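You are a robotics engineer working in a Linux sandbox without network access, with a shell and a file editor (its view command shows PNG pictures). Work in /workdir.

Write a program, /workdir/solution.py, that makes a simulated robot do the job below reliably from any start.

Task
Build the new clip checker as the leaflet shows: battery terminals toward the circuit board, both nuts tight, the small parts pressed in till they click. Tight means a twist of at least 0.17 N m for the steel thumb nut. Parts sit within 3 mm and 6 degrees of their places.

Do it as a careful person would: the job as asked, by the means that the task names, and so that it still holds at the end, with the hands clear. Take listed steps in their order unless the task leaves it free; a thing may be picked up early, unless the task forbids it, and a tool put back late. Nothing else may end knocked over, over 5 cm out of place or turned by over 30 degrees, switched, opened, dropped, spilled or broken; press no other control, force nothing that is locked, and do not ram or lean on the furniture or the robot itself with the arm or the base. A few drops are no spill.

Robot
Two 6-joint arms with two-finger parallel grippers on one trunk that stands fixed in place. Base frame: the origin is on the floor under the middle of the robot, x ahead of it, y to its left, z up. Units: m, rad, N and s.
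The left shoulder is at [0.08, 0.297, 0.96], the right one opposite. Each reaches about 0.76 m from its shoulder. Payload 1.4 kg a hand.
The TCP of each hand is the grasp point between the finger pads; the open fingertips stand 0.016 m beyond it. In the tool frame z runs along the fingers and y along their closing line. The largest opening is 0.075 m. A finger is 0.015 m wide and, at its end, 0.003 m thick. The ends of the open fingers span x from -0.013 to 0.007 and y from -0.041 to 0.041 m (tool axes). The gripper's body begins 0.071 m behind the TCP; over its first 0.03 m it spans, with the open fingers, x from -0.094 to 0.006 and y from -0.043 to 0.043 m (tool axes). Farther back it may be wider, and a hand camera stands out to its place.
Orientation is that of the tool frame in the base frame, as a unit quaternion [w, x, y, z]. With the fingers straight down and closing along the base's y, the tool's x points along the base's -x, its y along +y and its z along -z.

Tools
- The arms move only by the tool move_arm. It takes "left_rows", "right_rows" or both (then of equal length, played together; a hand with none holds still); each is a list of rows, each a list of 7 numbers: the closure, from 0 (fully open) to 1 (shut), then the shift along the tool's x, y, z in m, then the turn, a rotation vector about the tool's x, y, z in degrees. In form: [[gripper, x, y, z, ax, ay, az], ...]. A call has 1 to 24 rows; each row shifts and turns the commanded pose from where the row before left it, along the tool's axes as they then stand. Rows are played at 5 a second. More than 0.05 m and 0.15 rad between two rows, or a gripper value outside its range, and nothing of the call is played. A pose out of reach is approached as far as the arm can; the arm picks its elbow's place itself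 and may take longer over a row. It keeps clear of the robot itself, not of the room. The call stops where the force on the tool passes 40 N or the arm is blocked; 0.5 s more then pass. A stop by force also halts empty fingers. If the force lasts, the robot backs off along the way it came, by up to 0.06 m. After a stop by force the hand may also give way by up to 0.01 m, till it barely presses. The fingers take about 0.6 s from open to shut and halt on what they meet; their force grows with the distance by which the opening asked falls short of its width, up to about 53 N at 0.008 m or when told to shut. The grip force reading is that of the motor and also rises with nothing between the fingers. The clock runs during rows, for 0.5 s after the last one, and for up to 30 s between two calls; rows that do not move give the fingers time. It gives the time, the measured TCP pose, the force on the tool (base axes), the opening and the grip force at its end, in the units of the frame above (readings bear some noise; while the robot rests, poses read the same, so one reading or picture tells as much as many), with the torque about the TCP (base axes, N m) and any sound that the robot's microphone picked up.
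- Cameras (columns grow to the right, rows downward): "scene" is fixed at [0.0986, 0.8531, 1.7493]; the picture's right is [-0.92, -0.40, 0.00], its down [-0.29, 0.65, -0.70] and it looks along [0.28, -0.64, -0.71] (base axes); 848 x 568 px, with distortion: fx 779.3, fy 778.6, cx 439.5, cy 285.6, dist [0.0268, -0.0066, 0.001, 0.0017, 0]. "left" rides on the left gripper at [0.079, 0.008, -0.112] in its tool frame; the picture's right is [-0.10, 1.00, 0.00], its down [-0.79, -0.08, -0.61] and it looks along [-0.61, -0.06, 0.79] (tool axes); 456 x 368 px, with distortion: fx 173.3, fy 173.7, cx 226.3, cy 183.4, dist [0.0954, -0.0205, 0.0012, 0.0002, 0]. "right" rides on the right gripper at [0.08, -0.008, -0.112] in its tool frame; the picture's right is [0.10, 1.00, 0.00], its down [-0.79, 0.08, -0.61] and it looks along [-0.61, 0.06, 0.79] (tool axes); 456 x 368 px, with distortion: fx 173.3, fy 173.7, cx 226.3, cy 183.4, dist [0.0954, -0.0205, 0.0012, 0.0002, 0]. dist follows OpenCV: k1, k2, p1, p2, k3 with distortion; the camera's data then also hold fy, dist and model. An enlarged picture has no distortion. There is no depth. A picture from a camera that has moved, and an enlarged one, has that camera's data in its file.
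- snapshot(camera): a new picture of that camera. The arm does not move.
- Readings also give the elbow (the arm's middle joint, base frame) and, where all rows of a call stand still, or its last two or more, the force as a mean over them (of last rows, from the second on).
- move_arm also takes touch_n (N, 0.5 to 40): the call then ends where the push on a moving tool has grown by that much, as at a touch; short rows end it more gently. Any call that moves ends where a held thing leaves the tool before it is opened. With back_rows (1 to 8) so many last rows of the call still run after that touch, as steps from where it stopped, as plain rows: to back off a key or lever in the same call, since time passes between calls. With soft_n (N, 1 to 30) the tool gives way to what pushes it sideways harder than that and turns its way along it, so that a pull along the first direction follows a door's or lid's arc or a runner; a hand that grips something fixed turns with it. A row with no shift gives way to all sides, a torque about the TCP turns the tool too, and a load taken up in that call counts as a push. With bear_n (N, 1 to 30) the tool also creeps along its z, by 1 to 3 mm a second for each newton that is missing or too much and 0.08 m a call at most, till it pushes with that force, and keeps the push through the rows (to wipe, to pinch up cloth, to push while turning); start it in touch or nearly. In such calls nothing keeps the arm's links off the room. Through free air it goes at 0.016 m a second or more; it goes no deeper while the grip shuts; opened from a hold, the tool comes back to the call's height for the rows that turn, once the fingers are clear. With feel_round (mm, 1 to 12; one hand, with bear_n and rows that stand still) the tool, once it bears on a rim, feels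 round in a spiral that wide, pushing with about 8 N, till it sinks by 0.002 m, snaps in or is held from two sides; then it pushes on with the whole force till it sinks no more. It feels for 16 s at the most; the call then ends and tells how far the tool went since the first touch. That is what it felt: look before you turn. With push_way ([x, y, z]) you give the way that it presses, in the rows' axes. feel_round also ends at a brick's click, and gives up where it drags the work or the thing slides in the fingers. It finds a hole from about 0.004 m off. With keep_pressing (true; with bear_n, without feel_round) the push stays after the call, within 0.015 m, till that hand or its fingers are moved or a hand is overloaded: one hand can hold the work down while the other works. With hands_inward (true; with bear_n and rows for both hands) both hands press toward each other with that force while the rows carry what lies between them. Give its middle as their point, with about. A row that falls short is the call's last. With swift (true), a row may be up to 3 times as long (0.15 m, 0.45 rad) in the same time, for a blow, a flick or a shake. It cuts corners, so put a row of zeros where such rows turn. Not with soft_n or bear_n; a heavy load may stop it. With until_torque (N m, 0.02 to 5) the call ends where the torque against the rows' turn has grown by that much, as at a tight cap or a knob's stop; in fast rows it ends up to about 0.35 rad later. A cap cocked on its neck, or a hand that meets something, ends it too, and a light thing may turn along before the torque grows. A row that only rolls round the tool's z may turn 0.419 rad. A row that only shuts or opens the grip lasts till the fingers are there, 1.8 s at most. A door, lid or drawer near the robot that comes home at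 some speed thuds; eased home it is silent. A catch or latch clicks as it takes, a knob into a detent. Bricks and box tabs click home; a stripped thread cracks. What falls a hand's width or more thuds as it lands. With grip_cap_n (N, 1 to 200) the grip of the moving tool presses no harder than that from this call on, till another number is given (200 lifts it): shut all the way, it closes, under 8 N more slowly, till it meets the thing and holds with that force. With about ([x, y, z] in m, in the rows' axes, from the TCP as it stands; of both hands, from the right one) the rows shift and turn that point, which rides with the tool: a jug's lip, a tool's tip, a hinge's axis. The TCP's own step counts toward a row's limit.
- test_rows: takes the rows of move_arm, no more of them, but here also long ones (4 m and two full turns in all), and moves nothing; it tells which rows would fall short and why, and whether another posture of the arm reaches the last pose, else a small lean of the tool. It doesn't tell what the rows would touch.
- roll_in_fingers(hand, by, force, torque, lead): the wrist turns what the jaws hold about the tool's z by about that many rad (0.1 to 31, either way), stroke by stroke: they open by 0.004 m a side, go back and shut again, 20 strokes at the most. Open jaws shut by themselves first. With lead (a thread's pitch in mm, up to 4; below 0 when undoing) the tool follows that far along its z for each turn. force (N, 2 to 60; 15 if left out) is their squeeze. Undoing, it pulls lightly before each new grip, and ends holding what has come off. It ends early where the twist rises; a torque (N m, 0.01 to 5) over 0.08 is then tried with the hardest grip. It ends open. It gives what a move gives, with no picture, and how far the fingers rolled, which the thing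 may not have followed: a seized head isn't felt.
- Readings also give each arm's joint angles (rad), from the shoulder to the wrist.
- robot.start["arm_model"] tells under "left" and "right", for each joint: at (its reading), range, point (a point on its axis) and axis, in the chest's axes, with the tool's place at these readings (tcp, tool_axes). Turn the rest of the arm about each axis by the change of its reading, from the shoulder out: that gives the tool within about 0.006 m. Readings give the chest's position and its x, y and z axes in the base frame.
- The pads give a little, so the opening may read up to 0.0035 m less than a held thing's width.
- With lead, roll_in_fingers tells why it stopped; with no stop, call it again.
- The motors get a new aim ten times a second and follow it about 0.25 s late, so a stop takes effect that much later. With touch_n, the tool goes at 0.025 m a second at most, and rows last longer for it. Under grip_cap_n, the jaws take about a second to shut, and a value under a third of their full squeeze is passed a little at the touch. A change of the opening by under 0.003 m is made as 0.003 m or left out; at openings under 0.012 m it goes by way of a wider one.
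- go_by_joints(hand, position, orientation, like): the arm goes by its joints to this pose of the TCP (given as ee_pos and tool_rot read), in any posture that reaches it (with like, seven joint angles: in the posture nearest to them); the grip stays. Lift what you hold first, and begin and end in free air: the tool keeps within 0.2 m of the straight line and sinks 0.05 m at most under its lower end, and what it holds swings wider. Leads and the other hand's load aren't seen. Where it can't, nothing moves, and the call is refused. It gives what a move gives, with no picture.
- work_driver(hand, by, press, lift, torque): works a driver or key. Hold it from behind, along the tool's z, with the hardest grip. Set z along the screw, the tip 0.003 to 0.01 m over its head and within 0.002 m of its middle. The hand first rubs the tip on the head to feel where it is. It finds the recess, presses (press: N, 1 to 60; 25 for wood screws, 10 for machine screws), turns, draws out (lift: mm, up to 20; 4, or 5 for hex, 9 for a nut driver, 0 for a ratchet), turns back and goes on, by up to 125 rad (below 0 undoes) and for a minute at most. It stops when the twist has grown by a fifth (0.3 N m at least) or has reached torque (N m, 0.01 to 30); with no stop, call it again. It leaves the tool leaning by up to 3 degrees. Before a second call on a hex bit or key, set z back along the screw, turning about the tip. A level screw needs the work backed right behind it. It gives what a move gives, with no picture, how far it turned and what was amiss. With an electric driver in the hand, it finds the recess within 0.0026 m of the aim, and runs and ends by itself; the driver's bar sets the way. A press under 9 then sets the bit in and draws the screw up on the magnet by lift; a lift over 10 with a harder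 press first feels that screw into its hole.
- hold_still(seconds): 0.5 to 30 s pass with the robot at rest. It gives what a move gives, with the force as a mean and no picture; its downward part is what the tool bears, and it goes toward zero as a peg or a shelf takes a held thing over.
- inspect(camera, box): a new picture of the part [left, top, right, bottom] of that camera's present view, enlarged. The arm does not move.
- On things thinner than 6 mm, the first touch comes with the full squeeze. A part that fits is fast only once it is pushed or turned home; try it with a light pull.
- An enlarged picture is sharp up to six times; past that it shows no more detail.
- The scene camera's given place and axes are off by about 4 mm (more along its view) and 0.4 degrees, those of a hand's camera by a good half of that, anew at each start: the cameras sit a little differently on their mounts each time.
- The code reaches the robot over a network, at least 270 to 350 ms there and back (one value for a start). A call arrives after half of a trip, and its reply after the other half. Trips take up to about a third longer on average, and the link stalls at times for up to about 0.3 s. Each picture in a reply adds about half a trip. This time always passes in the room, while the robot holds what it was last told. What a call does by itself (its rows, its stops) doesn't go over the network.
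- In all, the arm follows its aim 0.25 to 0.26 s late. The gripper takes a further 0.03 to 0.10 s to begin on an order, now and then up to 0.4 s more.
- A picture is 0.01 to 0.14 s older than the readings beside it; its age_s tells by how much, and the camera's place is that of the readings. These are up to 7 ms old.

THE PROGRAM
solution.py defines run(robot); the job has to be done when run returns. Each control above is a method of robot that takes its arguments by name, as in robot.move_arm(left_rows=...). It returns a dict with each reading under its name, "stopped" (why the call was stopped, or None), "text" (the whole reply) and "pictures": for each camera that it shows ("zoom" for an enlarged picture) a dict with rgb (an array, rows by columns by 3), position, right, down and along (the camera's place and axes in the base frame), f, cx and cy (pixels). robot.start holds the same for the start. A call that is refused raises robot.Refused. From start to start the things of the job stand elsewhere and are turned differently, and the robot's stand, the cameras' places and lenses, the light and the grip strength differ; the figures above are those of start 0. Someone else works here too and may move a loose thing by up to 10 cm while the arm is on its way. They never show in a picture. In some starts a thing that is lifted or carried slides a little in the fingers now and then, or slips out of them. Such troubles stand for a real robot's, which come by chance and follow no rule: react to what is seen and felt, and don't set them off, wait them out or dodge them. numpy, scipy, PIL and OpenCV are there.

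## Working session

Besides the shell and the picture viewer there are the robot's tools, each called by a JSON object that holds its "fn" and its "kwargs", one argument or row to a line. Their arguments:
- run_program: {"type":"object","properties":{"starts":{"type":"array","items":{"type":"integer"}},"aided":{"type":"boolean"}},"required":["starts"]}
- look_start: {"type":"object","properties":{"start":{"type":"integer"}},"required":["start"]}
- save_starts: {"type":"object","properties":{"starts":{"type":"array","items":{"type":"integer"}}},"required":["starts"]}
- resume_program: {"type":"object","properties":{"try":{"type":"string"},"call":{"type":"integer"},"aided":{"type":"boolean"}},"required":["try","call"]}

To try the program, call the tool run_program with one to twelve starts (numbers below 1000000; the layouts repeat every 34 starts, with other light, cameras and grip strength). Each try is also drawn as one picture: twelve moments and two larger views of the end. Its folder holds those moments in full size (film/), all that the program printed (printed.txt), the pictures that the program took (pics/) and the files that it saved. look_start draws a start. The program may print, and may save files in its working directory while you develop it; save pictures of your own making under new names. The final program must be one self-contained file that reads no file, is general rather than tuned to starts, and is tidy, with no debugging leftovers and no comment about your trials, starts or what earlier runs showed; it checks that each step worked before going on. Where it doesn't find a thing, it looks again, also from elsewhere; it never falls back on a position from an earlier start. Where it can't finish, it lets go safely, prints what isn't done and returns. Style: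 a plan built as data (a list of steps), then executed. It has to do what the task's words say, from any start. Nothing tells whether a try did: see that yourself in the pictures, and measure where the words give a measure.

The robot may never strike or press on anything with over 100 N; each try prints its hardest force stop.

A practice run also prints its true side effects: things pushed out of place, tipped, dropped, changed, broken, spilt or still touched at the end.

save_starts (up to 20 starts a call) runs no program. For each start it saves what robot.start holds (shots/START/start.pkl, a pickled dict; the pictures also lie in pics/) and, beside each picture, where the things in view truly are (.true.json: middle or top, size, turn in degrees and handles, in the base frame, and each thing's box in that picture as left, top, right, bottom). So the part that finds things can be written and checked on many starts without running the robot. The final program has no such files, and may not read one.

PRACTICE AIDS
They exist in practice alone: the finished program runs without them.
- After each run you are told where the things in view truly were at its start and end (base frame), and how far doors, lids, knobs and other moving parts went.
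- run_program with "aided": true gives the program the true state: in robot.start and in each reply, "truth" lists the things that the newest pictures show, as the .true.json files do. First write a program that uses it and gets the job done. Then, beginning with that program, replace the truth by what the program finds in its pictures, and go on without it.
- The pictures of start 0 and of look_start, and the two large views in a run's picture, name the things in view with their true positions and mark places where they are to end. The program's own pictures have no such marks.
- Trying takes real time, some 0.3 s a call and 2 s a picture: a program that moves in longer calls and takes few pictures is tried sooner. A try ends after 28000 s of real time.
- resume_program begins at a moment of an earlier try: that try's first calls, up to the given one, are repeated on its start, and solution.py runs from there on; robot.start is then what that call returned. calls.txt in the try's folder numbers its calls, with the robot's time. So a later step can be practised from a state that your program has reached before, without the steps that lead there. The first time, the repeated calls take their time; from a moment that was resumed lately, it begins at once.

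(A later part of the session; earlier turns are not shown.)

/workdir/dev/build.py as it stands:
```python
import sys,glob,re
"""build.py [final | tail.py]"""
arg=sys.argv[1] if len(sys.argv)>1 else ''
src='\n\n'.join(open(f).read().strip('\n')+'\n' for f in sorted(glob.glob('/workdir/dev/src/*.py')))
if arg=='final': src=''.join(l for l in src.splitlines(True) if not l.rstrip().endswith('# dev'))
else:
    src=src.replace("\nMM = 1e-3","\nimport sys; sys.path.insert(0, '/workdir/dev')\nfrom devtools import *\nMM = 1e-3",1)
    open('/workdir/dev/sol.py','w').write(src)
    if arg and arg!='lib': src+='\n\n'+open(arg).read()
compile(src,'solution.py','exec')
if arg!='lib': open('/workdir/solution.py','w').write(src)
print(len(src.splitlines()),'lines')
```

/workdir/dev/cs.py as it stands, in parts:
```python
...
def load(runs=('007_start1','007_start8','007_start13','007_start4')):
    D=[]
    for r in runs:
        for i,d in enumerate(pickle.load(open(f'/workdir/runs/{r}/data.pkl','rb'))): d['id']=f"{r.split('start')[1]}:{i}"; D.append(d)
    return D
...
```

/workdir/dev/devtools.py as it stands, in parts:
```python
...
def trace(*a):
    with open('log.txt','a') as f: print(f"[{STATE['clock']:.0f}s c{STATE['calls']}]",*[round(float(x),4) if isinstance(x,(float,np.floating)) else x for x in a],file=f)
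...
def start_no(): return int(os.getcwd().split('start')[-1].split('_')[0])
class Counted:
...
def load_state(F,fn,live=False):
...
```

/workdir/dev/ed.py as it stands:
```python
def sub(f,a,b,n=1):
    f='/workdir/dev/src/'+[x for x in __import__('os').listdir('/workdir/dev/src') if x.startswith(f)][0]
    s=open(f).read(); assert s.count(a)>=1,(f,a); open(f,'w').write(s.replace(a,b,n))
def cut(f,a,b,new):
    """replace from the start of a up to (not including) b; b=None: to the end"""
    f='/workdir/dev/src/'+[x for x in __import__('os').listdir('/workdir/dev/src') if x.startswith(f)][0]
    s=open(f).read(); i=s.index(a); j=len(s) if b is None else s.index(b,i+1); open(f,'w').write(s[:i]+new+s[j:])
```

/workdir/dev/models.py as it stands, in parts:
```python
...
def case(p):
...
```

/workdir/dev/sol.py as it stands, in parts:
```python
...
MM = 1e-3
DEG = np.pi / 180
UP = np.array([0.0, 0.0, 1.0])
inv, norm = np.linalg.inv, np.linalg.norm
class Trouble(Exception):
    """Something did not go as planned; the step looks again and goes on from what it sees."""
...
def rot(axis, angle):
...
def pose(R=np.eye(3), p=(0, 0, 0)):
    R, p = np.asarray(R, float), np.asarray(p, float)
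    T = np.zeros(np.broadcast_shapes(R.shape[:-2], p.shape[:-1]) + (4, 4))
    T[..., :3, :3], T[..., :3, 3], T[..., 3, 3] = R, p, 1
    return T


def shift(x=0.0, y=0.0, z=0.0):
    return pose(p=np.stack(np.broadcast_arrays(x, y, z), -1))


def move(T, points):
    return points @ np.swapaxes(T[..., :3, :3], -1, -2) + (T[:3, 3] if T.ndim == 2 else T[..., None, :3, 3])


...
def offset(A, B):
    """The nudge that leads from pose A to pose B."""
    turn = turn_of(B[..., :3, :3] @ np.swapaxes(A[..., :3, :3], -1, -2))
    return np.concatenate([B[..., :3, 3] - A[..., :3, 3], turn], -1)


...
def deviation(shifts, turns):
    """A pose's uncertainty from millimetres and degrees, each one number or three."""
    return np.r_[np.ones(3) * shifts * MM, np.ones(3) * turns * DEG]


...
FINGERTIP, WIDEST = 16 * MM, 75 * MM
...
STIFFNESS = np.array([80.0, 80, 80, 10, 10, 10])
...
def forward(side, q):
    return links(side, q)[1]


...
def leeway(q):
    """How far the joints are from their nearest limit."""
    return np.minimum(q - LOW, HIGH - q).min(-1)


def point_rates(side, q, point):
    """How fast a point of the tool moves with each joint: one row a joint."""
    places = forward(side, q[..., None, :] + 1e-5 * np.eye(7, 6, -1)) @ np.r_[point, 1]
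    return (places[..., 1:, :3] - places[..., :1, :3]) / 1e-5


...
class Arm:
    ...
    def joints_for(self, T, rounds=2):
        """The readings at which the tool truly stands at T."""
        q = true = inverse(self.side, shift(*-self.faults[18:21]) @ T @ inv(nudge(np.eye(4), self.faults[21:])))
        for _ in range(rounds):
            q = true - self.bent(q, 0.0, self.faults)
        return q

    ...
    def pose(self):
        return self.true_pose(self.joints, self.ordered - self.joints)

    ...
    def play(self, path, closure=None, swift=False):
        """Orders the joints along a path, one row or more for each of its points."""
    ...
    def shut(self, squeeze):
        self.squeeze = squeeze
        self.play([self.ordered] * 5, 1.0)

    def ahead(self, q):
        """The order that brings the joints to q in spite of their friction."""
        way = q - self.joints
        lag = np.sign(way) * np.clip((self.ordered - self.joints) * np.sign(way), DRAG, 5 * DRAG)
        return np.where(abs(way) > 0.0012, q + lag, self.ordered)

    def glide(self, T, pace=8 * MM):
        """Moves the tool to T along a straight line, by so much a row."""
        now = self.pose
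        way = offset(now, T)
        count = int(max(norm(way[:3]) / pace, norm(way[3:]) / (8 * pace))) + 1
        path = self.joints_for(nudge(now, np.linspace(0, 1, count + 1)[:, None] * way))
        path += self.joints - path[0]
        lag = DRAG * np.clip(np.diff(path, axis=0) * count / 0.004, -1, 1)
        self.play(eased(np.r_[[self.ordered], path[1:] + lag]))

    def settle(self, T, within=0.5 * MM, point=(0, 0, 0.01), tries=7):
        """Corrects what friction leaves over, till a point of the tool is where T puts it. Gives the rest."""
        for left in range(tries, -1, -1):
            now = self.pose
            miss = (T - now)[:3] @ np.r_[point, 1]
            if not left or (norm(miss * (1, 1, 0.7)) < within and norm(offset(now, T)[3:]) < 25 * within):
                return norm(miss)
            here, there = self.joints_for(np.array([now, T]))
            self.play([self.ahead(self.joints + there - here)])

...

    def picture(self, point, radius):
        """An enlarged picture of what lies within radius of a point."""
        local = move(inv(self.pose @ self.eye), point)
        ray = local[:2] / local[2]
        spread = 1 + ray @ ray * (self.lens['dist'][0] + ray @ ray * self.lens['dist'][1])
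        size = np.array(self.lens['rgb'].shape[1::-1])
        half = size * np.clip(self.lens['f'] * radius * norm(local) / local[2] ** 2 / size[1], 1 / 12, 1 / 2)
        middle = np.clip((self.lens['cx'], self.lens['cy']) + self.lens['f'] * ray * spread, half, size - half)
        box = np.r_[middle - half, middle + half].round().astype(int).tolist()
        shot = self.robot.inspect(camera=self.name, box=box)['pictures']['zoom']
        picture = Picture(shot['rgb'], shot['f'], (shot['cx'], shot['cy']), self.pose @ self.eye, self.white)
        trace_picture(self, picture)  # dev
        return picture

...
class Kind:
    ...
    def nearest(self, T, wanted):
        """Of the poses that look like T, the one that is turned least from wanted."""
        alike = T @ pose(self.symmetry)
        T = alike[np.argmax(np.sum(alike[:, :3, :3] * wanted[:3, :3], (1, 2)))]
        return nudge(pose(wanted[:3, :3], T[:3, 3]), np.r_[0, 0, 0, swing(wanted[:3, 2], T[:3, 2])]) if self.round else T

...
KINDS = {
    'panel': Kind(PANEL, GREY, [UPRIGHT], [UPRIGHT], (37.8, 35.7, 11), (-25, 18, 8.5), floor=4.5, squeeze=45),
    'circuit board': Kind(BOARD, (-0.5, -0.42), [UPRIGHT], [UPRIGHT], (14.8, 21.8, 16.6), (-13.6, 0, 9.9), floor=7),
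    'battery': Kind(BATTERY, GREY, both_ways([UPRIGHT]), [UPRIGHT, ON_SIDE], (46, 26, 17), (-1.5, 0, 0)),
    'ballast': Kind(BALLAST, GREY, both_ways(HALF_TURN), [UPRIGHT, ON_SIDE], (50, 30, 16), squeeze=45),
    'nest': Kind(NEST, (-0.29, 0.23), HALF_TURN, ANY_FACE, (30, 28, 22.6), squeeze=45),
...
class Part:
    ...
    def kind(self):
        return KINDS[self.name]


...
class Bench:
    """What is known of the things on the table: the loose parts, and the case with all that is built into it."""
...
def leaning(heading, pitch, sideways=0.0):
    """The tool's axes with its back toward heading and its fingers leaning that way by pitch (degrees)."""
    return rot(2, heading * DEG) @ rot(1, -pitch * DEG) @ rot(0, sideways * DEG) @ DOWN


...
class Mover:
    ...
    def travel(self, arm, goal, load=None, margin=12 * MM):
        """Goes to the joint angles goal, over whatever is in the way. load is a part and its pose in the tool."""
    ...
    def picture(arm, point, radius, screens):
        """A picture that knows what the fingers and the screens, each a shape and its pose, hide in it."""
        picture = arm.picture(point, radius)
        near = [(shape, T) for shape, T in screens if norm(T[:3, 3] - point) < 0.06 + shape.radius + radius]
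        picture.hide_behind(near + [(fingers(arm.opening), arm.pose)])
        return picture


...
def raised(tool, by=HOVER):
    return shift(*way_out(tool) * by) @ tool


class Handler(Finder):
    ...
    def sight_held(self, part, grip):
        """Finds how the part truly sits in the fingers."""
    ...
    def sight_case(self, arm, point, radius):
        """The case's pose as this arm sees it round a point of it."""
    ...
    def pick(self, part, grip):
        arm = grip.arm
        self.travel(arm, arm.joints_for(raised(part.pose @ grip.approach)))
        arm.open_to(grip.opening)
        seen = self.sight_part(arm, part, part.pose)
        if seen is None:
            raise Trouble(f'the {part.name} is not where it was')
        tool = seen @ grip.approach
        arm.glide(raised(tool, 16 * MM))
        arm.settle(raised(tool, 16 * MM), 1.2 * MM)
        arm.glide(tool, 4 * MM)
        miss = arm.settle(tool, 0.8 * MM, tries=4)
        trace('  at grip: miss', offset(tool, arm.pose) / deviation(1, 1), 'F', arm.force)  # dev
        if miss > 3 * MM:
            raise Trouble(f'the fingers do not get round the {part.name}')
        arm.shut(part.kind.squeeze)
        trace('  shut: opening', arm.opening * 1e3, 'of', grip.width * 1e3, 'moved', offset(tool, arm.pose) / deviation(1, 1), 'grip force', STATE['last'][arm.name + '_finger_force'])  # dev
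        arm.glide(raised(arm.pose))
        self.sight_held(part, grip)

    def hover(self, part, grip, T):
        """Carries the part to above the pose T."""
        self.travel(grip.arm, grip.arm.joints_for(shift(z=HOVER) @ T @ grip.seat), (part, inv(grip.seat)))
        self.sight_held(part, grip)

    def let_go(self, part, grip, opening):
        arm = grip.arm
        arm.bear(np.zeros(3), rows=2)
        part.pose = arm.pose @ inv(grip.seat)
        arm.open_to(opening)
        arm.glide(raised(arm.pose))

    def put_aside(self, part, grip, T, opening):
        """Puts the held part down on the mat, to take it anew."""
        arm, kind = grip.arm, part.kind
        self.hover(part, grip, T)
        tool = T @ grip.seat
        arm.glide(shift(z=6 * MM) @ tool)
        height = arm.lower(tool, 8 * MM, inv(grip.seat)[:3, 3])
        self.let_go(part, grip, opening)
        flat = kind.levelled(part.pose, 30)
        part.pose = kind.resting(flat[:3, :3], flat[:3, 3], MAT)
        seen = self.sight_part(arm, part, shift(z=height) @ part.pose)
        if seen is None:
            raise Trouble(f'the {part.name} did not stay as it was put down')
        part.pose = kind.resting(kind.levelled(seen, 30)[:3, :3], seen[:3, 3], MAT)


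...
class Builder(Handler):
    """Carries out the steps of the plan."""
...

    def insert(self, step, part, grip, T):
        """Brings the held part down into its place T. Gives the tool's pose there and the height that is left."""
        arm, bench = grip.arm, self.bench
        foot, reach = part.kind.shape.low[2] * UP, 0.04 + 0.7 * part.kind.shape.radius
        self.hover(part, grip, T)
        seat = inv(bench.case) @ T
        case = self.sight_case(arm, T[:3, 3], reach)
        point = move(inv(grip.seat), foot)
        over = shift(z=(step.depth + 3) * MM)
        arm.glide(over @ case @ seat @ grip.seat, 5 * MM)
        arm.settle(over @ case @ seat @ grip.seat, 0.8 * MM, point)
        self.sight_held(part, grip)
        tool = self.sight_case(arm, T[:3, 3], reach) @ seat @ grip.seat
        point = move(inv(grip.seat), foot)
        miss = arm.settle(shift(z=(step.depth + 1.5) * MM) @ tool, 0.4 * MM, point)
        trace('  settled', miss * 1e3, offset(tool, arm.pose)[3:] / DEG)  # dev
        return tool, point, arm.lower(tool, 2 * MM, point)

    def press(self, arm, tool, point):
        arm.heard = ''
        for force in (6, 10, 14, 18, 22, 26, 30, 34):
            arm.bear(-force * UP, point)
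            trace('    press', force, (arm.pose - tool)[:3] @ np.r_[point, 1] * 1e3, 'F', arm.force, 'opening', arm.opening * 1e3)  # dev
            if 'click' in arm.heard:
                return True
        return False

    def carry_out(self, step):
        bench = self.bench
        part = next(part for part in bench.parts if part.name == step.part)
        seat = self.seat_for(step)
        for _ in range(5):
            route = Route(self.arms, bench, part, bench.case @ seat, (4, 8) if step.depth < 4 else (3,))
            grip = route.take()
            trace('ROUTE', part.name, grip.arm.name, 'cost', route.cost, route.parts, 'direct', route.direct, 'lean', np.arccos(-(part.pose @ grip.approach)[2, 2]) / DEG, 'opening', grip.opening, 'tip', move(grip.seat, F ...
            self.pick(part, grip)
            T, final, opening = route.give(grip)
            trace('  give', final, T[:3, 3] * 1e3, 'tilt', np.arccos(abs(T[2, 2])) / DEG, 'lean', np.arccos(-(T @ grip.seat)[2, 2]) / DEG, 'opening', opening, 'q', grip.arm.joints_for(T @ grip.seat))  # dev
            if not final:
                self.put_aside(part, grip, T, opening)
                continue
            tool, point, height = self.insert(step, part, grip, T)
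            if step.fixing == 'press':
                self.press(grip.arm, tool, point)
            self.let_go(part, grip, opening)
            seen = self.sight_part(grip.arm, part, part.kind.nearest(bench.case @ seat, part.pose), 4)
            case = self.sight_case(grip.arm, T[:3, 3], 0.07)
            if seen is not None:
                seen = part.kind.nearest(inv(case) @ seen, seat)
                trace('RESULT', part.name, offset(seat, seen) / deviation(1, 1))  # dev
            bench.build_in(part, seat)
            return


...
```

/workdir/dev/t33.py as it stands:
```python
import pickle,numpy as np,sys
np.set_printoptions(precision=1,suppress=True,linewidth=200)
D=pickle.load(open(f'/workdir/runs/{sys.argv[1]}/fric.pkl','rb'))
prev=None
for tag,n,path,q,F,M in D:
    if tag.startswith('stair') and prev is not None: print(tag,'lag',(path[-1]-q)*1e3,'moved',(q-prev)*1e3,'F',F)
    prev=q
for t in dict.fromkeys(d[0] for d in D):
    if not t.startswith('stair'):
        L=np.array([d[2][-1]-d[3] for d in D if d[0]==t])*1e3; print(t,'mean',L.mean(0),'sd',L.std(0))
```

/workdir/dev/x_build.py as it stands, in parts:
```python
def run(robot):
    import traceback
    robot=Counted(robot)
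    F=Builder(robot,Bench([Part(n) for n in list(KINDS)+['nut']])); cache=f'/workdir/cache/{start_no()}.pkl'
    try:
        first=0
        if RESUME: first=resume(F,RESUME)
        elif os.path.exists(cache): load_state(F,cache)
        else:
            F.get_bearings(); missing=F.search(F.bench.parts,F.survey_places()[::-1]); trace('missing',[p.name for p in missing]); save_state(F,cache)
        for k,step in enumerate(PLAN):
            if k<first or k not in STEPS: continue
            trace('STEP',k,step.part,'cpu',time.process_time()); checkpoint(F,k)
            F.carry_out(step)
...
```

```bash
cd /workdir; python3 dev/t33.py 024_start8 | sed 's/F \[.*//; s/  */ /g'
```

```text
stair0 lag [ 4.8 0.9 8.3 -9.5 2.4 2.9] moved [-0.1 0. -0.1 -0.1 0. -0. ] 
stair0 lag [ 4.8 0.9 8.3 -9.5 2.4 2.9] moved [0. 0. 0. 0. 0. 0.] 
stair0 lag [ 4.8 0.4 9.4 -10. 2.4 2.9] moved [ 0. 0.5 -1.2 0.5 0. -0. ] 
stair6 lag [ 4.8 0.4 9.4 -10. 2.4 4.9] moved [0. 0. 0. 0. 0. 0.] 
stair6 lag [ 4.4 1.6 7.9 -7.6 2.5 6.9] moved [ 0.4 -1.2 1.5 -2.4 -0.2 0.1] 
stair6 lag [ 4.5 0.7 8.1 -7.4 2.5 8.9] moved [-0.1 0.9 -0.2 -0.2 0. 0. ] 
stair6 lag [ 4.4 1.1 5.2 -4. 2.6 1.9] moved [ 0.1 -0.4 2.9 -3.4 -0. 9. ] 
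stair6 lag [ 4.5 1. -0.6 0.2 2.5 3.9] moved [-0.2 0.1 5.8 -4.2 0.1 -0. ] 
stair6 lag [ 4.5 1. -0.6 0.2 2.5 5.9] moved [0. 0. 0. 0. 0. 0.] 
stair6 lag [ 4.5 1. -0.6 0.2 2.5 7.9] moved [0. 0. 0. 0. 0. 0.] 
stair6 lag [ 4.3 0.4 -0.2 -0.6 2.6 9.9] moved [ 0.2 0.6 -0.4 0.8 -0.1 0. ] 
stair6 lag [ 4.5 0.5 -0.2 -0.6 2.5 4.9] moved [-0.2 -0.1 -0.1 0. 0.1 7. ] 
stair6 lag [ 4.4 0.5 -0. -0.5 2.5 6.9] moved [ 0.1 0. -0.1 -0.2 -0. 0. ] 
stair6 lag [ 4. 1. -0.1 -0.3 2.3 6.9] moved [ 0.5 -0.5 0.1 -0.2 0.2 2. ] 
stair6 lag [ 3.9 0.9 -0.2 -0.3 2.3 4.9] moved [ 0.1 0.1 0.1 0.1 -0. 0. ] 
stair6 lag [ 3.9 0.9 -0.2 -0.3 2.3 2.9] moved [0. 0. 0. 0. 0. 0.] 
stair6 lag [ 4. 0.5 0.1 -0.3 2.3 0.9] moved [-0.1 0.5 -0.4 -0. 0. -0. ] 
stair6 lag [ 3.3 1. -0.1 -0.3 2.6 -1.1] moved [ 0.7 -0.6 0.3 0. -0.2 0.1] 
stair6 lag [ 3.4 0.5 0.1 -0.3 2.5 2.9] moved [-0.1 0.6 -0.3 -0. 0. -6. ] 
stair6 lag [ 3.3 0.4 0.2 -0.2 2.6 0.9] moved [ 0.1 0. -0. -0. -0.1 0. ] 
stair6 lag [ 3.3 0.4 0.2 -0.2 2.6 -1.1] moved [0. 0. 0. 0. 0. 0.] 
stair6 lag [ 3.3 0.4 0.2 -0.2 2.6 -3.1] moved [0. 0. 0. 0. 0. 0.] 
stair6 lag [ 3.3 0.6 0.3 -0.2 2.6 -2.1] moved [-0. -0.1 -0.1 -0.1 0. -3. ] 
stair6 lag [ 3.3 0.6 0.3 -0.2 2.6 -4.1] moved [0. 0. 0. 0. 0. 0.] 
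stair6 lag [ 3.3 0.3 0.9 -0.5 2.6 -6.1] moved [ 0. 0.3 -0.6 0.3 0. -0. ] 
stair1 lag [ 3.7 1. 0.7 -0.5 2.4 -4.1] moved [ 1.5 -0.7 0.2 0. 0.2 -2. ] 
stair1 lag [ 3.9 0.2 0.8 -0.4 2.4 -4.1] moved [ 1.9 0.9 -0.1 -0.1 0.1 -0. ] 
stair1 lag [ 5.7 0.4 -0.1 0.5 2.4 -2.1] moved [ 0.2 -0.2 1. -0.9 -0.1 -2. ] 
stair1 lag [ 7.7 0.9 -0.3 0.5 2.4 -2.1] moved [ 0. -0.6 0.2 -0. 0. 0. ] 
stair1 lag [ 9.3 0.7 -2.3 2.2 2.6 -1.1] moved [ 0.4 0.3 1.9 -1.7 -0.2 -1. ] 
stair1 lag [ 5.6 0.2 -2. 0.7 2.1 -1. ] moved [ 5.7 0.5 -0.2 1.5 0.5 -0.1] 
stair1 lag [ 8.5 0.7 -2.2 0.8 2.5 -1.1] moved [-0.9 -0.6 0.2 -0.1 -0.4 0.1] 
stair1 lag [ 6.1 0.7 -2.1 0.3 2.3 1. ] moved [ 4.4 0.1 -0.1 0.5 0.2 -2.1] 
stair1 lag [ 5.7 0.9 -2.2 0.7 2.4 -1.1] moved [ 2.4 -0.2 0.1 -0.3 -0.1 2.1] 
stair1 lag [ 5.5 1. -1.9 0.9 2.5 -1.1] moved [ 2.2 -0.1 -0.3 -0.2 -0.1 0. ] 
stair1 lag [ 4.3 1.2 -2.2 0.5 2.6 0.9] moved [ 3.2 -0.2 0.2 0.4 -0.1 -2. ] 
stair1 lag [ 2.1 1.6 -1.9 0.6 2.6 2.9] moved [ 0.2 -0.4 -0.3 -0. -0.1 -2. ] 
stair1 lag [ 2.2 1. -0.4 0.5 2.2 3. ] moved [-2. 0.6 -1.5 0.1 0.4 -0.1] 
stair1 lag [ 1.9 0.4 -0.1 0.5 2.3 4.9] moved [-1.7 0.6 -0.2 0. -0.1 -2. ] 
stair1 lag [-0.1 0.4 -0.1 0.5 2.3 4.9] moved [0. 0. 0. 0. 0. 0.] 
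stair1 lag [-0.6 0.4 -0.2 0.4 2.6 -1.1] moved [-1.4 -0. 0. 0.1 -0.2 6.1] 
stair1 lag [-0.6 1. -0.7 2.2 2.5 0.9] moved [-2. -0.6 0.5 -1.7 0. -2. ] 
stair1 lag [-1.1 -0. -0.5 2.4 2.3 0.9] moved [-1.5 1. -0.2 -0.2 0.2 -0. ] 
stair1 lag [-1.3 0.3 -0.6 2.1 2.4 0.9] moved [-1.7 -0.3 0.1 0.3 -0.1 0. ] 
stair1 lag [-1. 1.2 -0.6 2.2 2.3 3. ] moved [-2.3 -0.8 -0. -0.1 0.1 -2. ] 
stair1 lag [-1.8 0.3 -0.4 2.3 2.6 -1.1] moved [-1.2 0.9 -0.2 -0.1 -0.3 4.1] 
stair1 lag [-1.5 0.4 -0.2 2.4 2.1 -1. ] moved [-2.4 -0.1 -0.2 -0.2 0.5 -0.1] 
stair4 lag [-1.5 0.4 -0.2 4.4 2.1 -1. ] moved [0. 0. 0. 0. 0. 0.] 
stair4 lag [-1.7 0.8 -0.5 6.4 2.2 -1. ] moved [ 0.2 -0.5 0.3 -0. -0.1 0. ] 
stair4 lag [-1.6 -3.3 10.4 -8.1 2.2 -1. ] moved [ -0. 4.2 -10.9 16.6 0. 0. ] 
stair4 lag [-1.8 -3.5 10.4 -6.1 2.2 -1. ] moved [ 0.2 0.1 0.1 0. -0.1 0. ] 
stair4 lag [-1.2 -3.6 9.7 -3.7 2. -1. ] moved [-0.6 0.1 0.6 -0.4 0.2 -0.1] 
stair4 lag [-1.7 -3.4 0.4 0.8 2.2 -1. ] moved [ 0.5 -0.2 9.3 -2.5 -0.2 0.1] 
stair4 lag [-1.5 -3.5 0.3 2.8 2.1 -1. ] moved [-0.1 0.1 0.1 0. 0.1 -0. ] 
stair4 lag [-0.3 -3.6 0. 2.6 2.4 -1.1] moved [-1.3 0.1 0.3 2.2 -0.3 0.1] 
stair4 lag [-2.2 -3.8 0. 3.8 2.4 -1.1] moved [ 2. 0.2 -0. 0.9 0. 0. ] 
stair4 lag [-0.3 -3.5 1. 5.5 2.4 -1.1] moved [-2. -0.3 -0.9 0.2 -0. -0. ] 
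stair4 lag [-1.8 -1.7 -3.9 8.7 2.2 -1. ] moved [ 1.5 -1.8 4.9 -1.2 0.2 -0. ] 
stair4 lag [-1.8 -3.3 -2.2 3.2 2.2 -1. ] moved [ 0.1 1.6 -1.8 3.5 -0. -0. ] 
stair4 lag [-1.5 -3.5 -2.2 1.3 2.1 -1. ] moved [-0.3 0.1 0. -0.1 0.1 -0. ] 
stair4 lag [-0.4 -4. 4.6 -4.5 2.4 -1.1] moved [-1.2 0.6 -6.9 3.8 -0.3 0.1] 
stair4 lag [-2.3 -2.9 0.9 2.1 -1.6 -1.1] moved [ 1.9 -1.2 3.7 -8.6 4. -0. ] 
stair4 lag [-1.9 -3. 0.8 0. 0.3 -1. ] moved [-0.4 0.1 0.1 0.1 -1.8 -0. ] 
stair4 lag [-1.9 -3. 0.8 -2. 0.3 -1. ] moved [0. 0. 0. 0. 0. 0.] 
stair4 lag [-2.7 -3.2 0.8 -3.9 0.2 -1. ] moved [ 0.8 0.2 0. -0.1 0.1 -0. ] 
stair4 lag [-2.3 -3.2 0.9 -5.8 0.4 -1.1] moved [-0.4 0. -0.1 -0.1 -0.2 0.1] 
stair4 lag [-1.4 -0.4 -7.5 4.6 2.1 -1. ] moved [ -0.9 -2.7 8.4 -12.4 -1.7 -0.1] 
stair4 lag [-0.5 -0.6 -7.5 2.7 2.5 -1.1] moved [-0.9 0.2 -0. -0.1 -0.4 0.1] 
stair4 lag [-0.4 -1.3 -3.6 -0.2 2.5 -1.1] moved [-0.1 0.7 -3.9 0.9 0. -0. ] 
stair3 lag [-0.3 -0.2 -2.3 0.7 2.4 -1.1] moved [-0.1 -1.1 0.7 -0.9 0. -0. ] 
stair3 lag [-0.8 -1.7 1.7 -0.6 0.6 -1.1] moved [ 0.5 1.5 -2. 1.4 1.8 0. ] 
stair3 lag [-2.3 0.2 2. 0.7 0.4 -1.1] moved [ 1.5 -1.9 1.7 -1.3 0.2 -0. ] 
stair3 lag [-1.9 -0.2 3.6 0.6 0.3 -1. ] moved [-0.3 0.4 0.3 0.1 0.1 -0. ] 
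stair3 lag [-1.8 -1.2 -1.4 4. 0.2 -1. ] moved [-0.1 1. 7. -3.4 0. -0. ] 
stair3 lag [-0.5 0.1 -1.3 4.5 0.5 -1.1] moved [-1.3 -1.3 1.9 -0.5 -0.3 0.1] 
stair3 lag [-0.4 -1.8 -5.3 4.4 0.5 -1.1] moved [-0.1 1.9 6. 0.1 0.1 -0. ] 
stair3 lag [-0.6 -0.8 -2.4 2.9 0.5 -1.1] moved [ 0.2 -1. -0.9 1.5 -0.1 0. ] 
stair3 lag [-2.1 0.2 -1.5 4.2 0.3 -1.1] moved [ 1.5 -1. 1.1 -1.3 0.2 -0.1] 
stair3 lag [-0.4 0.4 -1. 4.6 0.5 -1.1] moved [-1.7 -0.2 1.6 -0.3 -0.1 0. ] 
stair3 lag [-0.1 -1. -4.8 4.6 0.4 -1.1] moved [-0.2 1.4 5.8 -0. 0.1 -0. ] 
stair3 lag [-1.7 -0. -5.6 4.2 0.2 -1. ] moved [ 1.6 -1. -1.2 0.4 0.2 -0.1] 
stair3 lag [-0.2 -0.3 -1.4 -0.3 0.4 -1.1] moved [-1.5 0.3 -6.3 4.5 -0.2 0.1] 
stair3 lag [-1.6 -0.1 1.3 -2.8 0.2 -1. ] moved [ 1.4 -0.2 -4.7 2.4 0.2 -0.1] 
stair3 lag [-0.8 -1.4 7.3 -6.3 0.6 -1.1] moved [-0.8 1.3 -7.9 3.5 -0.5 0.1] 
stair3 lag [-1.1 -2.1 7.7 -6.4 0.7 -1.2] moved [ 0.3 0.7 -2.5 0.1 -0.1 0. ] 
stair3 lag [ 0.8 -1.7 9.8 -7.5 0.8 0.8] moved [-1.8 -0.3 -4.1 1.1 -0.1 -2. ] 
stair3 lag [-0.4 -2. 7.9 -7.3 0.5 -1.1] moved [ 1.2 0.3 -0.1 -0.3 0.3 1.9] 
stair3 lag [-0.4 -2. 5.9 -7.3 0.5 -1.1] moved [0. 0. 0. 0. 0. 0.] 
stair3 lag [-0.4 -1.5 4.8 -0.7 -1.5 -1.1] moved [ 0. -0.6 -0.9 -6.6 2. -0. ] 
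stair3 lag [-0.7 -2.2 4.5 -2.5 -1.4 -1.1] moved [ 0.3 0.7 -1.8 1.8 -0.1 0. ] 
stair3 lag [-2.1 -3.6 7.8 -4.6 -1.7 -1.1] moved [ 1.4 1.5 -5.3 2. 0.2 -0.1] 
```

```bash
cd /workdir; cat > dev/t34.py <<'E'
import pickle,sys; sys.path.insert(0,'dev')
from sol import *
np.set_printoptions(precision=1,suppress=True,linewidth=200)
D=pickle.load(open(f'/workdir/runs/{sys.argv[1]}/fric.pkl','rb'))
for tag,n,path,q,F,r in D[46:74]:
    H=np.kron(np.eye(2),rot(2,q[0]))
    print(tag,'cart lag',H@offset(forward(1,q),forward(1,path[-1]))*1e3,r['left_ee_pos'],r['left_tool_rot'],r['left_joint angles'],r['left_elbow'])
E
python3 dev/t34.py 024_start8
```

```text
stair1 cart lag [-0.5  1.3 -0.   2.8  2.2  1.2] [0.456, 0.129, 0.8602] [0.093, 0.102, 0.99, -0.01] [0.401, 0.675, 0.0, 1.382, 0.899, 1.607, 0.194] [0.2301, 0.2279, 1.1661]
stair1 cart lag [-0.6  1.  -0.1  2.2  2.7  0.9] [0.4567, 0.1302, 0.8603] [0.093, 0.101, 0.99, -0.009] [0.4, 0.675, 0.0, 1.382, 0.899, 1.607, 0.194] [0.2301, 0.2279, 1.1661]
stair4 cart lag [-1.1  1.  -0.1  2.2  4.7  0.9] [0.4567, 0.1302, 0.8603] [0.093, 0.101, 0.99, -0.009] [0.4, 0.675, 0.0, 1.382, 0.899, 1.607, 0.194] [0.2301, 0.2279, 1.1661]
stair4 cart lag [-1.5  1.1 -0.2  2.3  6.8  1. ] [0.4566, 0.1301, 0.8603] [0.093, 0.101, 0.99, -0.009] [0.4, 0.674, 0.0, 1.382, 0.899, 1.607, 0.194] [0.2301, 0.2279, 1.1661]
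stair4 cart lag [-0.9  1.1 -1.2  2.3 -1.   1. ] [0.4557, 0.1305, 0.8614] [0.089, 0.101, 0.991, -0.008] [0.4, 0.679, 0.0, 1.372, 0.916, 1.607, 0.194] [0.231, 0.228, 1.1651]
stair4 cart lag [-1.3  1.2 -1.1  2.4  0.8  1.2] [0.4556, 0.1304, 0.8613] [0.089, 0.101, 0.991, -0.008] [0.4, 0.679, 0.0, 1.372, 0.916, 1.607, 0.194] [0.231, 0.228, 1.1651]
stair4 cart lag [-1.7  0.9 -0.9  2.1  2.4  0.6] [0.4555, 0.1309, 0.8611] [0.089, 0.101, 0.991, -0.008] [0.4, 0.679, 0.0, 1.372, 0.915, 1.607, 0.194] [0.231, 0.228, 1.1651]
stair4 cart lag [ 0.   1.1  1.3  2.3 -2.2  1. ] [0.4535, 0.1314, 0.8589] [0.086, 0.1, 0.991, -0.007] [0.4, 0.679, 0.0, 1.382, 0.913, 1.607, 0.194] [0.2311, 0.228, 1.1661]
stair4 cart lag [-0.4  1.1  1.4  2.3 -0.4  0.9] [0.4535, 0.1315, 0.8588] [0.086, 0.1, 0.991, -0.007] [0.4, 0.679, 0.0, 1.382, 0.913, 1.607, 0.194] [0.231, 0.2281, 1.1651]
stair4 cart lag [-0.3  0.6  1.5  2.6 -0.9 -0.4] [0.453, 0.1321, 0.8587] [0.084, 0.101, 0.991, -0.007] [0.398, 0.679, 0.0, 1.382, 0.915, 1.607, 0.194] [0.231, 0.2281, 1.1651]
stair4 cart lag [-0.6  1.4  1.5  2.5  0.   1.6] [0.4525, 0.1314, 0.8586] [0.084, 0.101, 0.991, -0.007] [0.4, 0.679, 0.0, 1.382, 0.916, 1.607, 0.194] [0.231, 0.2281, 1.1651]
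stair4 cart lag [-1.3  0.6  1.2  2.6  3.  -0.4] [0.453, 0.1321, 0.859] [0.084, 0.101, 0.991, -0.007] [0.398, 0.679, 0.0, 1.381, 0.916, 1.607, 0.194] [0.2309, 0.2281, 1.166]
stair4 cart lag [-0.8  1.2  1.7  2.4  3.1  1.1] [0.4519, 0.132, 0.8585] [0.084, 0.101, 0.991, -0.006] [0.4, 0.677, 0.0, 1.386, 0.915, 1.607, 0.194] [0.2309, 0.2281, 1.166]
stair4 cart lag [ 0.2  1.2  1.9  2.4 -2.2  1.2] [0.4513, 0.1322, 0.8584] [0.083, 0.1, 0.991, -0.006] [0.4, 0.679, 0.0, 1.384, 0.918, 1.607, 0.194] [0.2309, 0.2281, 1.166]
stair4 cart lag [ 0.7  1.   1.9  2.3 -4.3  0.9] [0.4514, 0.1324, 0.8583] [0.082, 0.1, 0.992, -0.006] [0.4, 0.679, 0.0, 1.384, 0.918, 1.607, 0.194] [0.2309, 0.228, 1.1649]
stair4 cart lag [ 0.1  0.6  0.5  2.6 -3.8 -0.3] [0.4526, 0.1322, 0.8596] [0.083, 0.1, 0.991, -0.006] [0.398, 0.679, 0.0, 1.377, 0.922, 1.607, 0.194] [0.2309, 0.228, 1.1649]
stair4 cart lag [-0.5  0.8  1.  -1.4  0.2  1. ] [0.4534, 0.1317, 0.8594] [0.086, 0.1, 0.991, -0.006] [0.4, 0.679, 0.0, 1.381, 0.913, 1.611, 0.194] [0.2311, 0.228, 1.1659]
stair4 cart lag [ 0.1  0.9  1.   0.4 -2.2  0.9] [0.4533, 0.1317, 0.8593] [0.086, 0.101, 0.991, -0.006] [0.4, 0.679, 0.0, 1.381, 0.913, 1.609, 0.194] [0.2311, 0.228, 1.1659]
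stair4 cart lag [ 0.5  0.9  1.   0.4 -4.2  0.9] [0.4533, 0.1317, 0.8593] [0.086, 0.101, 0.991, -0.006] [0.4, 0.679, 0.0, 1.381, 0.913, 1.609, 0.194] [0.2311, 0.228, 1.1659]
stair4 cart lag [ 1.   1.2  1.1  0.4 -6.3  1.7] [0.4532, 0.1314, 0.8592] [0.086, 0.101, 0.991, -0.006] [0.401, 0.679, 0.0, 1.381, 0.913, 1.609, 0.194] [0.2311, 0.228, 1.1659]
stair4 cart lag [ 1.5  1.1  1.1  0.6 -8.1  1.3] [0.4533, 0.1314, 0.8592] [0.086, 0.101, 0.991, -0.006] [0.4, 0.679, 0.0, 1.381, 0.913, 1.609, 0.194] [0.2311, 0.228, 1.165]
stair4 cart lag [ 1.2  1.   2.   2.2 -3.3  0.8] [0.4542, 0.1313, 0.858] [0.089, 0.1, 0.991, -0.008] [0.4, 0.675, 0.0, 1.389, 0.901, 1.607, 0.194] [0.2311, 0.2279, 1.166]
stair4 cart lag [ 1.7  0.7  2.1  2.6 -5.3 -0.2] [0.4543, 0.1314, 0.8579] [0.089, 0.1, 0.991, -0.008] [0.398, 0.675, 0.0, 1.389, 0.901, 1.607, 0.194] [0.2311, 0.2279, 1.166]
stair4 cart lag [ 1.3  0.6  1.4  2.6 -5.  -0.3] [0.4552, 0.1311, 0.8588] [0.09, 0.1, 0.991, -0.008] [0.398, 0.677, 0.0, 1.386, 0.902, 1.607, 0.194] [0.2311, 0.2279, 1.166]
stair3 cart lag [ 0.5  0.6  0.6  2.6 -1.7 -0.3] [0.4553, 0.1311, 0.8589] [0.091, 0.1, 0.991, -0.008] [0.398, 0.675, 0.0, 1.386, 0.901, 1.607, 0.194] [0.2311, 0.2279, 1.166]
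stair3 cart lag [-0.2  0.5  0.3  0.8 -0.6 -0.2] [0.4553, 0.1311, 0.8589] [0.09, 0.1, 0.991, -0.008] [0.398, 0.677, 0.0, 1.384, 0.902, 1.609, 0.194] [0.2311, 0.2279, 1.166]
stair3 cart lag [-0.8  1.1 -0.6  0.6  2.9  1.3] [0.4552, 0.1306, 0.8592] [0.091, 0.1, 0.991, -0.008] [0.4, 0.675, 0.0, 1.386, 0.901, 1.609, 0.194] [0.2302, 0.228, 1.1659]
stair3 cart lag [-1.2  0.9 -0.8  0.5  4.1  0.9] [0.4551, 0.1309, 0.8589] [0.09, 0.1, 0.991, -0.008] [0.4, 0.675, 0.0, 1.386, 0.901, 1.609, 0.194] [0.2309, 0.228, 1.1661]
```

```bash
cd /workdir/dev; cat > x_fric.py <<'E'
def run(robot):
    import traceback,pickle
    robot=Counted(robot)
    F=Builder(robot,Bench([Part(n) for n in list(KINDS)+['nut']])); load_state(F,f'/workdir/cache/{start_no()}.pkl')
    D=[]; rng=np.random.default_rng(start_no())
    try:
        a=F.arms[0]; P=np.array([0,0,0.02,1])
        for trial in range(7):
            while True:
                T=pose(leaning(rng.uniform(-130,90),rng.uniform(-15,30)),F.bench.case[:3,3]+(rng.uniform(-.05,.05),rng.uniform(-.05,.05),0.11)); q=a.joints_for(T)
                if leeway(q)>0.15 and q[2]>0.75: break
            for mode in ('g0.5','g0.8','ramp','ahead'):
                F.travel(a,a.joints_for(shift(z=0.03)@T)); a.glide(shift(z=0.008)@T,5*MM); M=[]
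                zs=[8,8,8,8,7,6,5,4,3,2,1,0]
                for k,z in enumerate(zs):
                    G=shift(z=z*MM)@T; here,there,last=a.joints_for(np.array([a.pose,G,shift(z=zs[max(k-1,0)]*MM)@T]))
                    if mode[0]=='g': a.play([a.ordered+float(mode[1:])*(last-here)+there-last])
                    elif mode=='ahead': a.play([a.ahead(a.joints+there-here)])
                    else: a.play(np.linspace(a.ordered,a.ordered+0.6*(last-here)+there-last,5)[1:])
                    M.append((a.pose-G)[:3]@P*1e3)
                D.append((mode,q,np.array(M))); pickle.dump(D,open('fric.pkl','wb'))
    except Exception: trace(traceback.format_exc()); print('failed')
E
python3 build.py x_fric.py; cat > t34.py <<'E'
import pickle,sys,numpy as np,glob
np.set_printoptions(precision=1,suppress=True,linewidth=200)
D=[d for f in glob.glob(f'/workdir/runs/{sys.argv[1]}_*/fric.pkl') for d in pickle.load(open(f,'rb'))]
for m in dict.fromkeys(d[0] for d in D):
    M=np.array([d[2] for d in D if d[0]==m]); r=np.linalg.norm(M[...,:2],axis=2)
    print(m,len(M),'rms by step',np.sqrt((r**2).mean(0)),'z',np.sqrt((M[...,2]**2).mean(0)),'P<1 %.2f P<1.5 %.2f P<2 %.2f'%tuple((r[:,-6:]<t).mean() for t in (1,1.5,2)))
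E
```

```text
1616 lines
```

{"fn": "run_program", "kwargs": {
  "starts": [8,17]
}}

```text
start 8: the program ran to its end; ended at 565 s after 397 calls; force stops 0; side effects: none; picture: runs/025_start8/film.png
truly, at the start (base frame, m): ballast block middle [0.245, 0.074, 0.754], turned -4.0 degrees; block battery middle [0.303, 0.143, 0.758], turned 65.0 degrees; circuit board middle [0.497, -0.008, 0.759], turned -90.0 degrees; checker panel middle [0.45, 0.336, 0.757], turned 0.0 degrees; plug-in relay middle [0.356, 0.001, 0.759], turned 149.0 degrees; buzzer middle [0.589, -0.124, 0.748], turned -95.0 degrees; test nest middle [0.544, 0.113, 0.761], turned 92.0 degrees; rocker unit middle [0.349, 0.145, 0.759], turned -90.0 degrees; test key top middle [0.247, 0.027, 0.748], turned -76.0 degrees; orange lamp lens middle [0.285, -0.047, 0.757], turned 92.0 degrees; green lamp lens middle [0.586, 0.054, 0.747], turned -51.0 degrees; red lamp lens middle [0.243, -0.061, 0.747], turned -105.0 degrees; steel thumb nut middle [0.265, 0.245, 0.757], turned -105.0 degrees; steel thumb nut middle [0.29, 0.417, 0.747], turned 24.0 degrees; orange t-shirt middle [0.41, 0.501, 0.77], its own corners (two of the hem, then the upper outer ends) [[0.357, 0.483, 0.741], [0.369, 0.546, 0.741], [0.398, 0.598, 0.741], [0.456, 0.48, 0.745]], the middle of its top edge [0.4, 0.554, 0.771], 21% lying open; assembly board middle [0.412, 0.13, 0.751], turned -90.0 degrees
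truly, at the end (base frame, m): ballast block middle [0.245, 0.074, 0.754], turned -4.0 degrees; block battery middle [0.303, 0.143, 0.758], turned 65.0 degrees; circuit board middle [0.497, -0.008, 0.759], turned -90.0 degrees; checker panel middle [0.45, 0.336, 0.757], turned 0.0 degrees; plug-in relay middle [0.356, 0.001, 0.759], turned 149.0 degrees; buzzer middle [0.589, -0.124, 0.748], turned -95.0 degrees; test nest middle [0.544, 0.113, 0.761], turned 92.0 degrees; rocker unit middle [0.349, 0.145, 0.759], turned -90.0 degrees; test key top middle [0.247, 0.027, 0.748], turned -76.0 degrees; orange lamp lens middle [0.285, -0.047, 0.757], turned 92.0 degrees; green lamp lens middle [0.586, 0.054, 0.747], turned -51.0 degrees; red lamp lens middle [0.243, -0.061, 0.747], turned -105.0 degrees; steel thumb nut middle [0.265, 0.245, 0.757], turned -105.0 degrees; steel thumb nut middle [0.29, 0.417, 0.747], turned 24.0 degrees; checker case middle [0.457, 0.13, 0.777], turned -90.0 degrees; assembly board middle [0.412, 0.13, 0.751], turned -90.0 degrees
truly, parts that move: sample box lid flap turns from 90 (shut) to 0 (open) degrees: 0 at the start, 0 to 0 on the way, 0 at the end

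start 17: the program ran to its end; ended at 603 s after 395 calls; force stops 0; side effects: none; picture: runs/025_start17/film.png
truly, at the start (base frame, m): ballast block middle [0.306, -0.05, 0.757], turned 71.0 degrees; block battery middle [0.484, -0.163, 0.758], turned 179.0 degrees; circuit board middle [0.547, -0.108, 0.759], turned -90.0 degrees; checker panel middle [0.519, 0.228, 0.757], turned 174.0 degrees; plug-in relay middle [0.286, 0.003, 0.747], turned -168.0 degrees; buzzer middle [0.365, -0.083, 0.758], turned 63.0 degrees; test nest middle [0.318, 0.291, 0.758], turned -66.0 degrees; rocker unit middle [0.456, -0.097, 0.759], turned 163.0 degrees; test key top middle [0.364, 0.309, 0.749], turned -170.0 degrees; orange lamp lens middle [0.53, -0.182, 0.757], turned 32.0 degrees; green lamp lens middle [0.414, 0.22, 0.757], turned -80.0 degrees; red lamp lens middle [0.344, -0.161, 0.757], turned 45.0 degrees; steel thumb nut middle [0.417, 0.023, 0.757], turned 150.0 degrees; steel thumb nut middle [0.421, -0.03, 0.757], turned 171.0 degrees; folded blue t-shirt middle [0.447, -0.349, 0.77], turned -89.0 degrees; orange t-shirt middle [0.461, 0.401, 0.77], its own corners (two of the hem, then the upper outer ends) [[0.407, 0.383, 0.741], [0.419, 0.446, 0.741], [0.448, 0.497, 0.741], [0.507, 0.379, 0.745]], the middle of its top edge [0.45, 0.454, 0.771], 21% lying open
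truly, at the end (base frame, m): ballast block middle [0.306, -0.05, 0.757], turned 71.0 degrees; block battery middle [0.484, -0.163, 0.758], turned 179.0 degrees; circuit board middle [0.547, -0.108, 0.759], turned -90.0 degrees; checker panel middle [0.519, 0.228, 0.757], turned 174.0 degrees; plug-in relay middle [0.286, 0.003, 0.747], turned -168.0 degrees; buzzer middle [0.365, -0.083, 0.758], turned 63.0 degrees; test nest middle [0.318, 0.291, 0.758], turned -66.0 degrees; rocker unit middle [0.456, -0.097, 0.759], turned 163.0 degrees; test key top middle [0.364, 0.309, 0.749], turned -170.0 degrees; orange lamp lens middle [0.53, -0.182, 0.757], turned 32.0 degrees; green lamp lens middle [0.414, 0.22, 0.757], turned -80.0 degrees; red lamp lens middle [0.344, -0.161, 0.757], turned 45.0 degrees; steel thumb nut middle [0.417, 0.023, 0.757], turned 150.0 degrees; steel thumb nut middle [0.421, -0.03, 0.757], turned 171.0 degrees; checker case middle [0.507, 0.03, 0.777], turned -90.0 degrees; assembly board middle [0.462, 0.03, 0.751], turned -90.0 degrees
truly, parts that move: sample box right lid wing turns from 90 (shut) to 0 (open) degrees: 0 at the start, 0 to 0 on the way, 0 at the end; sample box lid flap turns from 90 (shut) to 0 (open) degrees: 0 at the start, 0 to 0 on the way, 0 at the end
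```

```bash
cd /workdir; python3 dev/t34.py 025
```

```text
g0.5 14 rms by step [1.5 1.1 0.8 1.  0.7 0.8 1.  1.3 1.1 1.1 1.1 1.1] z [1.7 1.5 1.3 1.8 1.5 1.1 1.4 1.9 1.8 1.6 1.2 1.3] P<1 0.62 P<1.5 0.87 P<2 0.94
g0.8 14 rms by step [1.4 1.3 1.2 1.2 1.2 1.4 1.5 1.4 1.1 1.3 1.  1.5] z [1.8 2.5 2.  1.8 1.2 1.3 2.  1.6 1.6 1.2 1.4 2.5] P<1 0.50 P<1.5 0.75 P<2 0.88
ramp 14 rms by step [1.3 1.1 0.9 1.2 1.2 0.9 0.8 0.7 1.3 1.3 1.4 1.3] z [1.8 1.7 2.  1.5 1.5 1.6 1.4 1.4 2.2 1.1 1.8 1.5] P<1 0.65 P<1.5 0.85 P<2 0.92
ahead 14 rms by step [1.2 2.2 1.9 2.1 2.  1.5 1.8 1.9 1.8 1.9 2.3 2. ] z [1.6 1.9 2.3 2.8 1.7 1.8 3.  1.9 1.7 2.8 2.8 2.8] P<1 0.30 P<1.5 0.54 P<2 0.70
```

```bash
cd /workdir/dev; python3 - <<'E'
from ed import *
cut('d_',"    def ahead(self, q):","    def glide(","")
cut('d_',"    def settle(self, T","    def picture(self",'''    def correct(self, T, onward):
        """Orders half of the way that the tool still lacks to T, and all of the way from there to onward."""
        here, there, after = self.joints_for(np.array([self.pose, T, onward]))
        self.play([self.ordered + (there - here) / 2 + after - there])

    def miss(self, T, point):
        """Where a point of the tool is, from where the pose T would put it."""
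        return (self.pose - T)[:3] @ np.r_[point, 1]

    def settle(self, T, within, point=FINGERTIP * UP, tries=6):
        """Corrects what friction leaves over, till a point of the tool is where T puts it."""
        for _ in range(tries):
            if norm(self.miss(T, point) * (1, 1, 0.5)) > within:
                self.correct(T, T)

    def lower(self, T, beyond, point):
        """Lowers the tool in small steps till it meets something, or is beyond T by so much. Gives its height over T."""
        height = self.miss(T, point)[2]
        for _ in range(40):
            self.correct(shift(z=height) @ T, shift(z=height - 1.5 * MM) @ T)
            before, height = height, self.miss(T, point)[2]
            lag = (forward(self.side, self.joints) - forward(self.side, self.ordered))[2] @ np.r_[point, 1]
            trace('    lower', self.miss(T, point) * 1e3, 'lag', lag * 1e3, 'F', self.force)  # dev
            if height < -beyond or (lag > 7 * MM and before - height < 0.7 * MM):
                break
        return height

    def bear(self, force, T, point):
        """Pushes straight down with a point of the tool, which stays in line with the pose T."""
        here, there = self.joints_for(np.array([self.pose, shift(z=self.miss(T, point)[2]) @ T]))
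        order = self.joints + there - here - force * point_rates(self.side, self.joints, point)[:, 2] / STIFFNESS
        self.play(np.linspace(self.ordered, order, 4)[1:])

''')
sub('i_',"""        arm.settle(raised(tool, 16 * MM), 1.2 * MM)
        arm.glide(tool, 4 * MM)
        miss = arm.settle(tool, 0.8 * MM, tries=4)
""","""        arm.settle(raised(tool, 16 * MM), 1.5 * MM)
        arm.glide(tool, 4 * MM)
        arm.settle(tool, 1.0 * MM, tries=4)
""")
sub('i_',"        if miss > 3 * MM:","        if norm(arm.miss(tool, FINGERTIP * UP)) > 3.5 * MM:")
sub('i_',"        arm.bear(np.zeros(3), rows=2)\n","        arm.bear(0, arm.pose, np.zeros(3))\n")
sub('i_',"arm.glide(shift(z=6 * MM) @ tool)","arm.glide(shift(z=7 * MM) @ tool)")
cut('j_',"    def insert(self","    def carry_out(",'''    def insert(self, step, part, grip, T):
        """Lowers the held part into its place T, anew if it lands on the rim. Gives the tool's pose at that place."""
        arm, seat, reach = grip.arm, inv(self.bench.case) @ T, 0.04 + 0.7 * part.kind.shape.radius
        self.hover(part, grip, T)
        case = self.sight_case(arm, T[:3, 3], reach)
        for _ in range(4):
            arm.glide(shift(z=(step.depth + 6) * MM) @ case @ seat @ grip.seat, 5 * MM)
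            self.sight_held(part, grip)
            case = self.sight_case(arm, T[:3, 3], reach)
            tool, foot = case @ seat @ grip.seat, move(inv(grip.seat), part.kind.shape.low[2] * UP)
            arm.settle(shift(z=(step.depth + 4) * MM) @ tool, 0.8 * MM, foot)
            height = arm.lower(tool, 2.5 * MM, foot)
            self.sight_held(part, grip)  # dev
            trace('  lowered', height * 1e3, 'by picture', offset(seat, part.kind.nearest(inv(self.sight_case(arm, T[:3, 3], reach)) @ part.pose, seat)) / deviation(1, 1))  # dev
            if height < step.depth * MM / 2 or step.fixing == 'screw':
                return tool, foot
        raise Trouble(f'the {part.name} does not go into its place')

    def press(self, arm, tool, point):
        for force in (8, 12, 16, 20, 24, 28):
            if 'snap' not in arm.heard:
                arm.bear(force, tool, point)
                trace('    press', force, arm.miss(tool, point) * 1e3, offset(tool, arm.pose)[3:] / DEG, 'F', arm.force, 'lag', arm.ordered - arm.joints)  # dev
        return 'snap' in arm.heard

''')
sub('j_',"            tool, point, height = self.insert(step, part, grip, T)\n","            grip.arm.heard = ''\n            tool, point = self.insert(step, part, grip, T)\n")
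sub('j_',"                self.press(grip.arm, tool, point)\n","                grip.arm.shut(200)\n                self.press(grip.arm, tool, point)\n")
E
python3 build.py x_build.py; ls ../cache
```

```text
1609 lines
16.pkl
17.pkl
19.pkl
6.pkl
8.pkl
pics17.pkl
pics8.pkl
```

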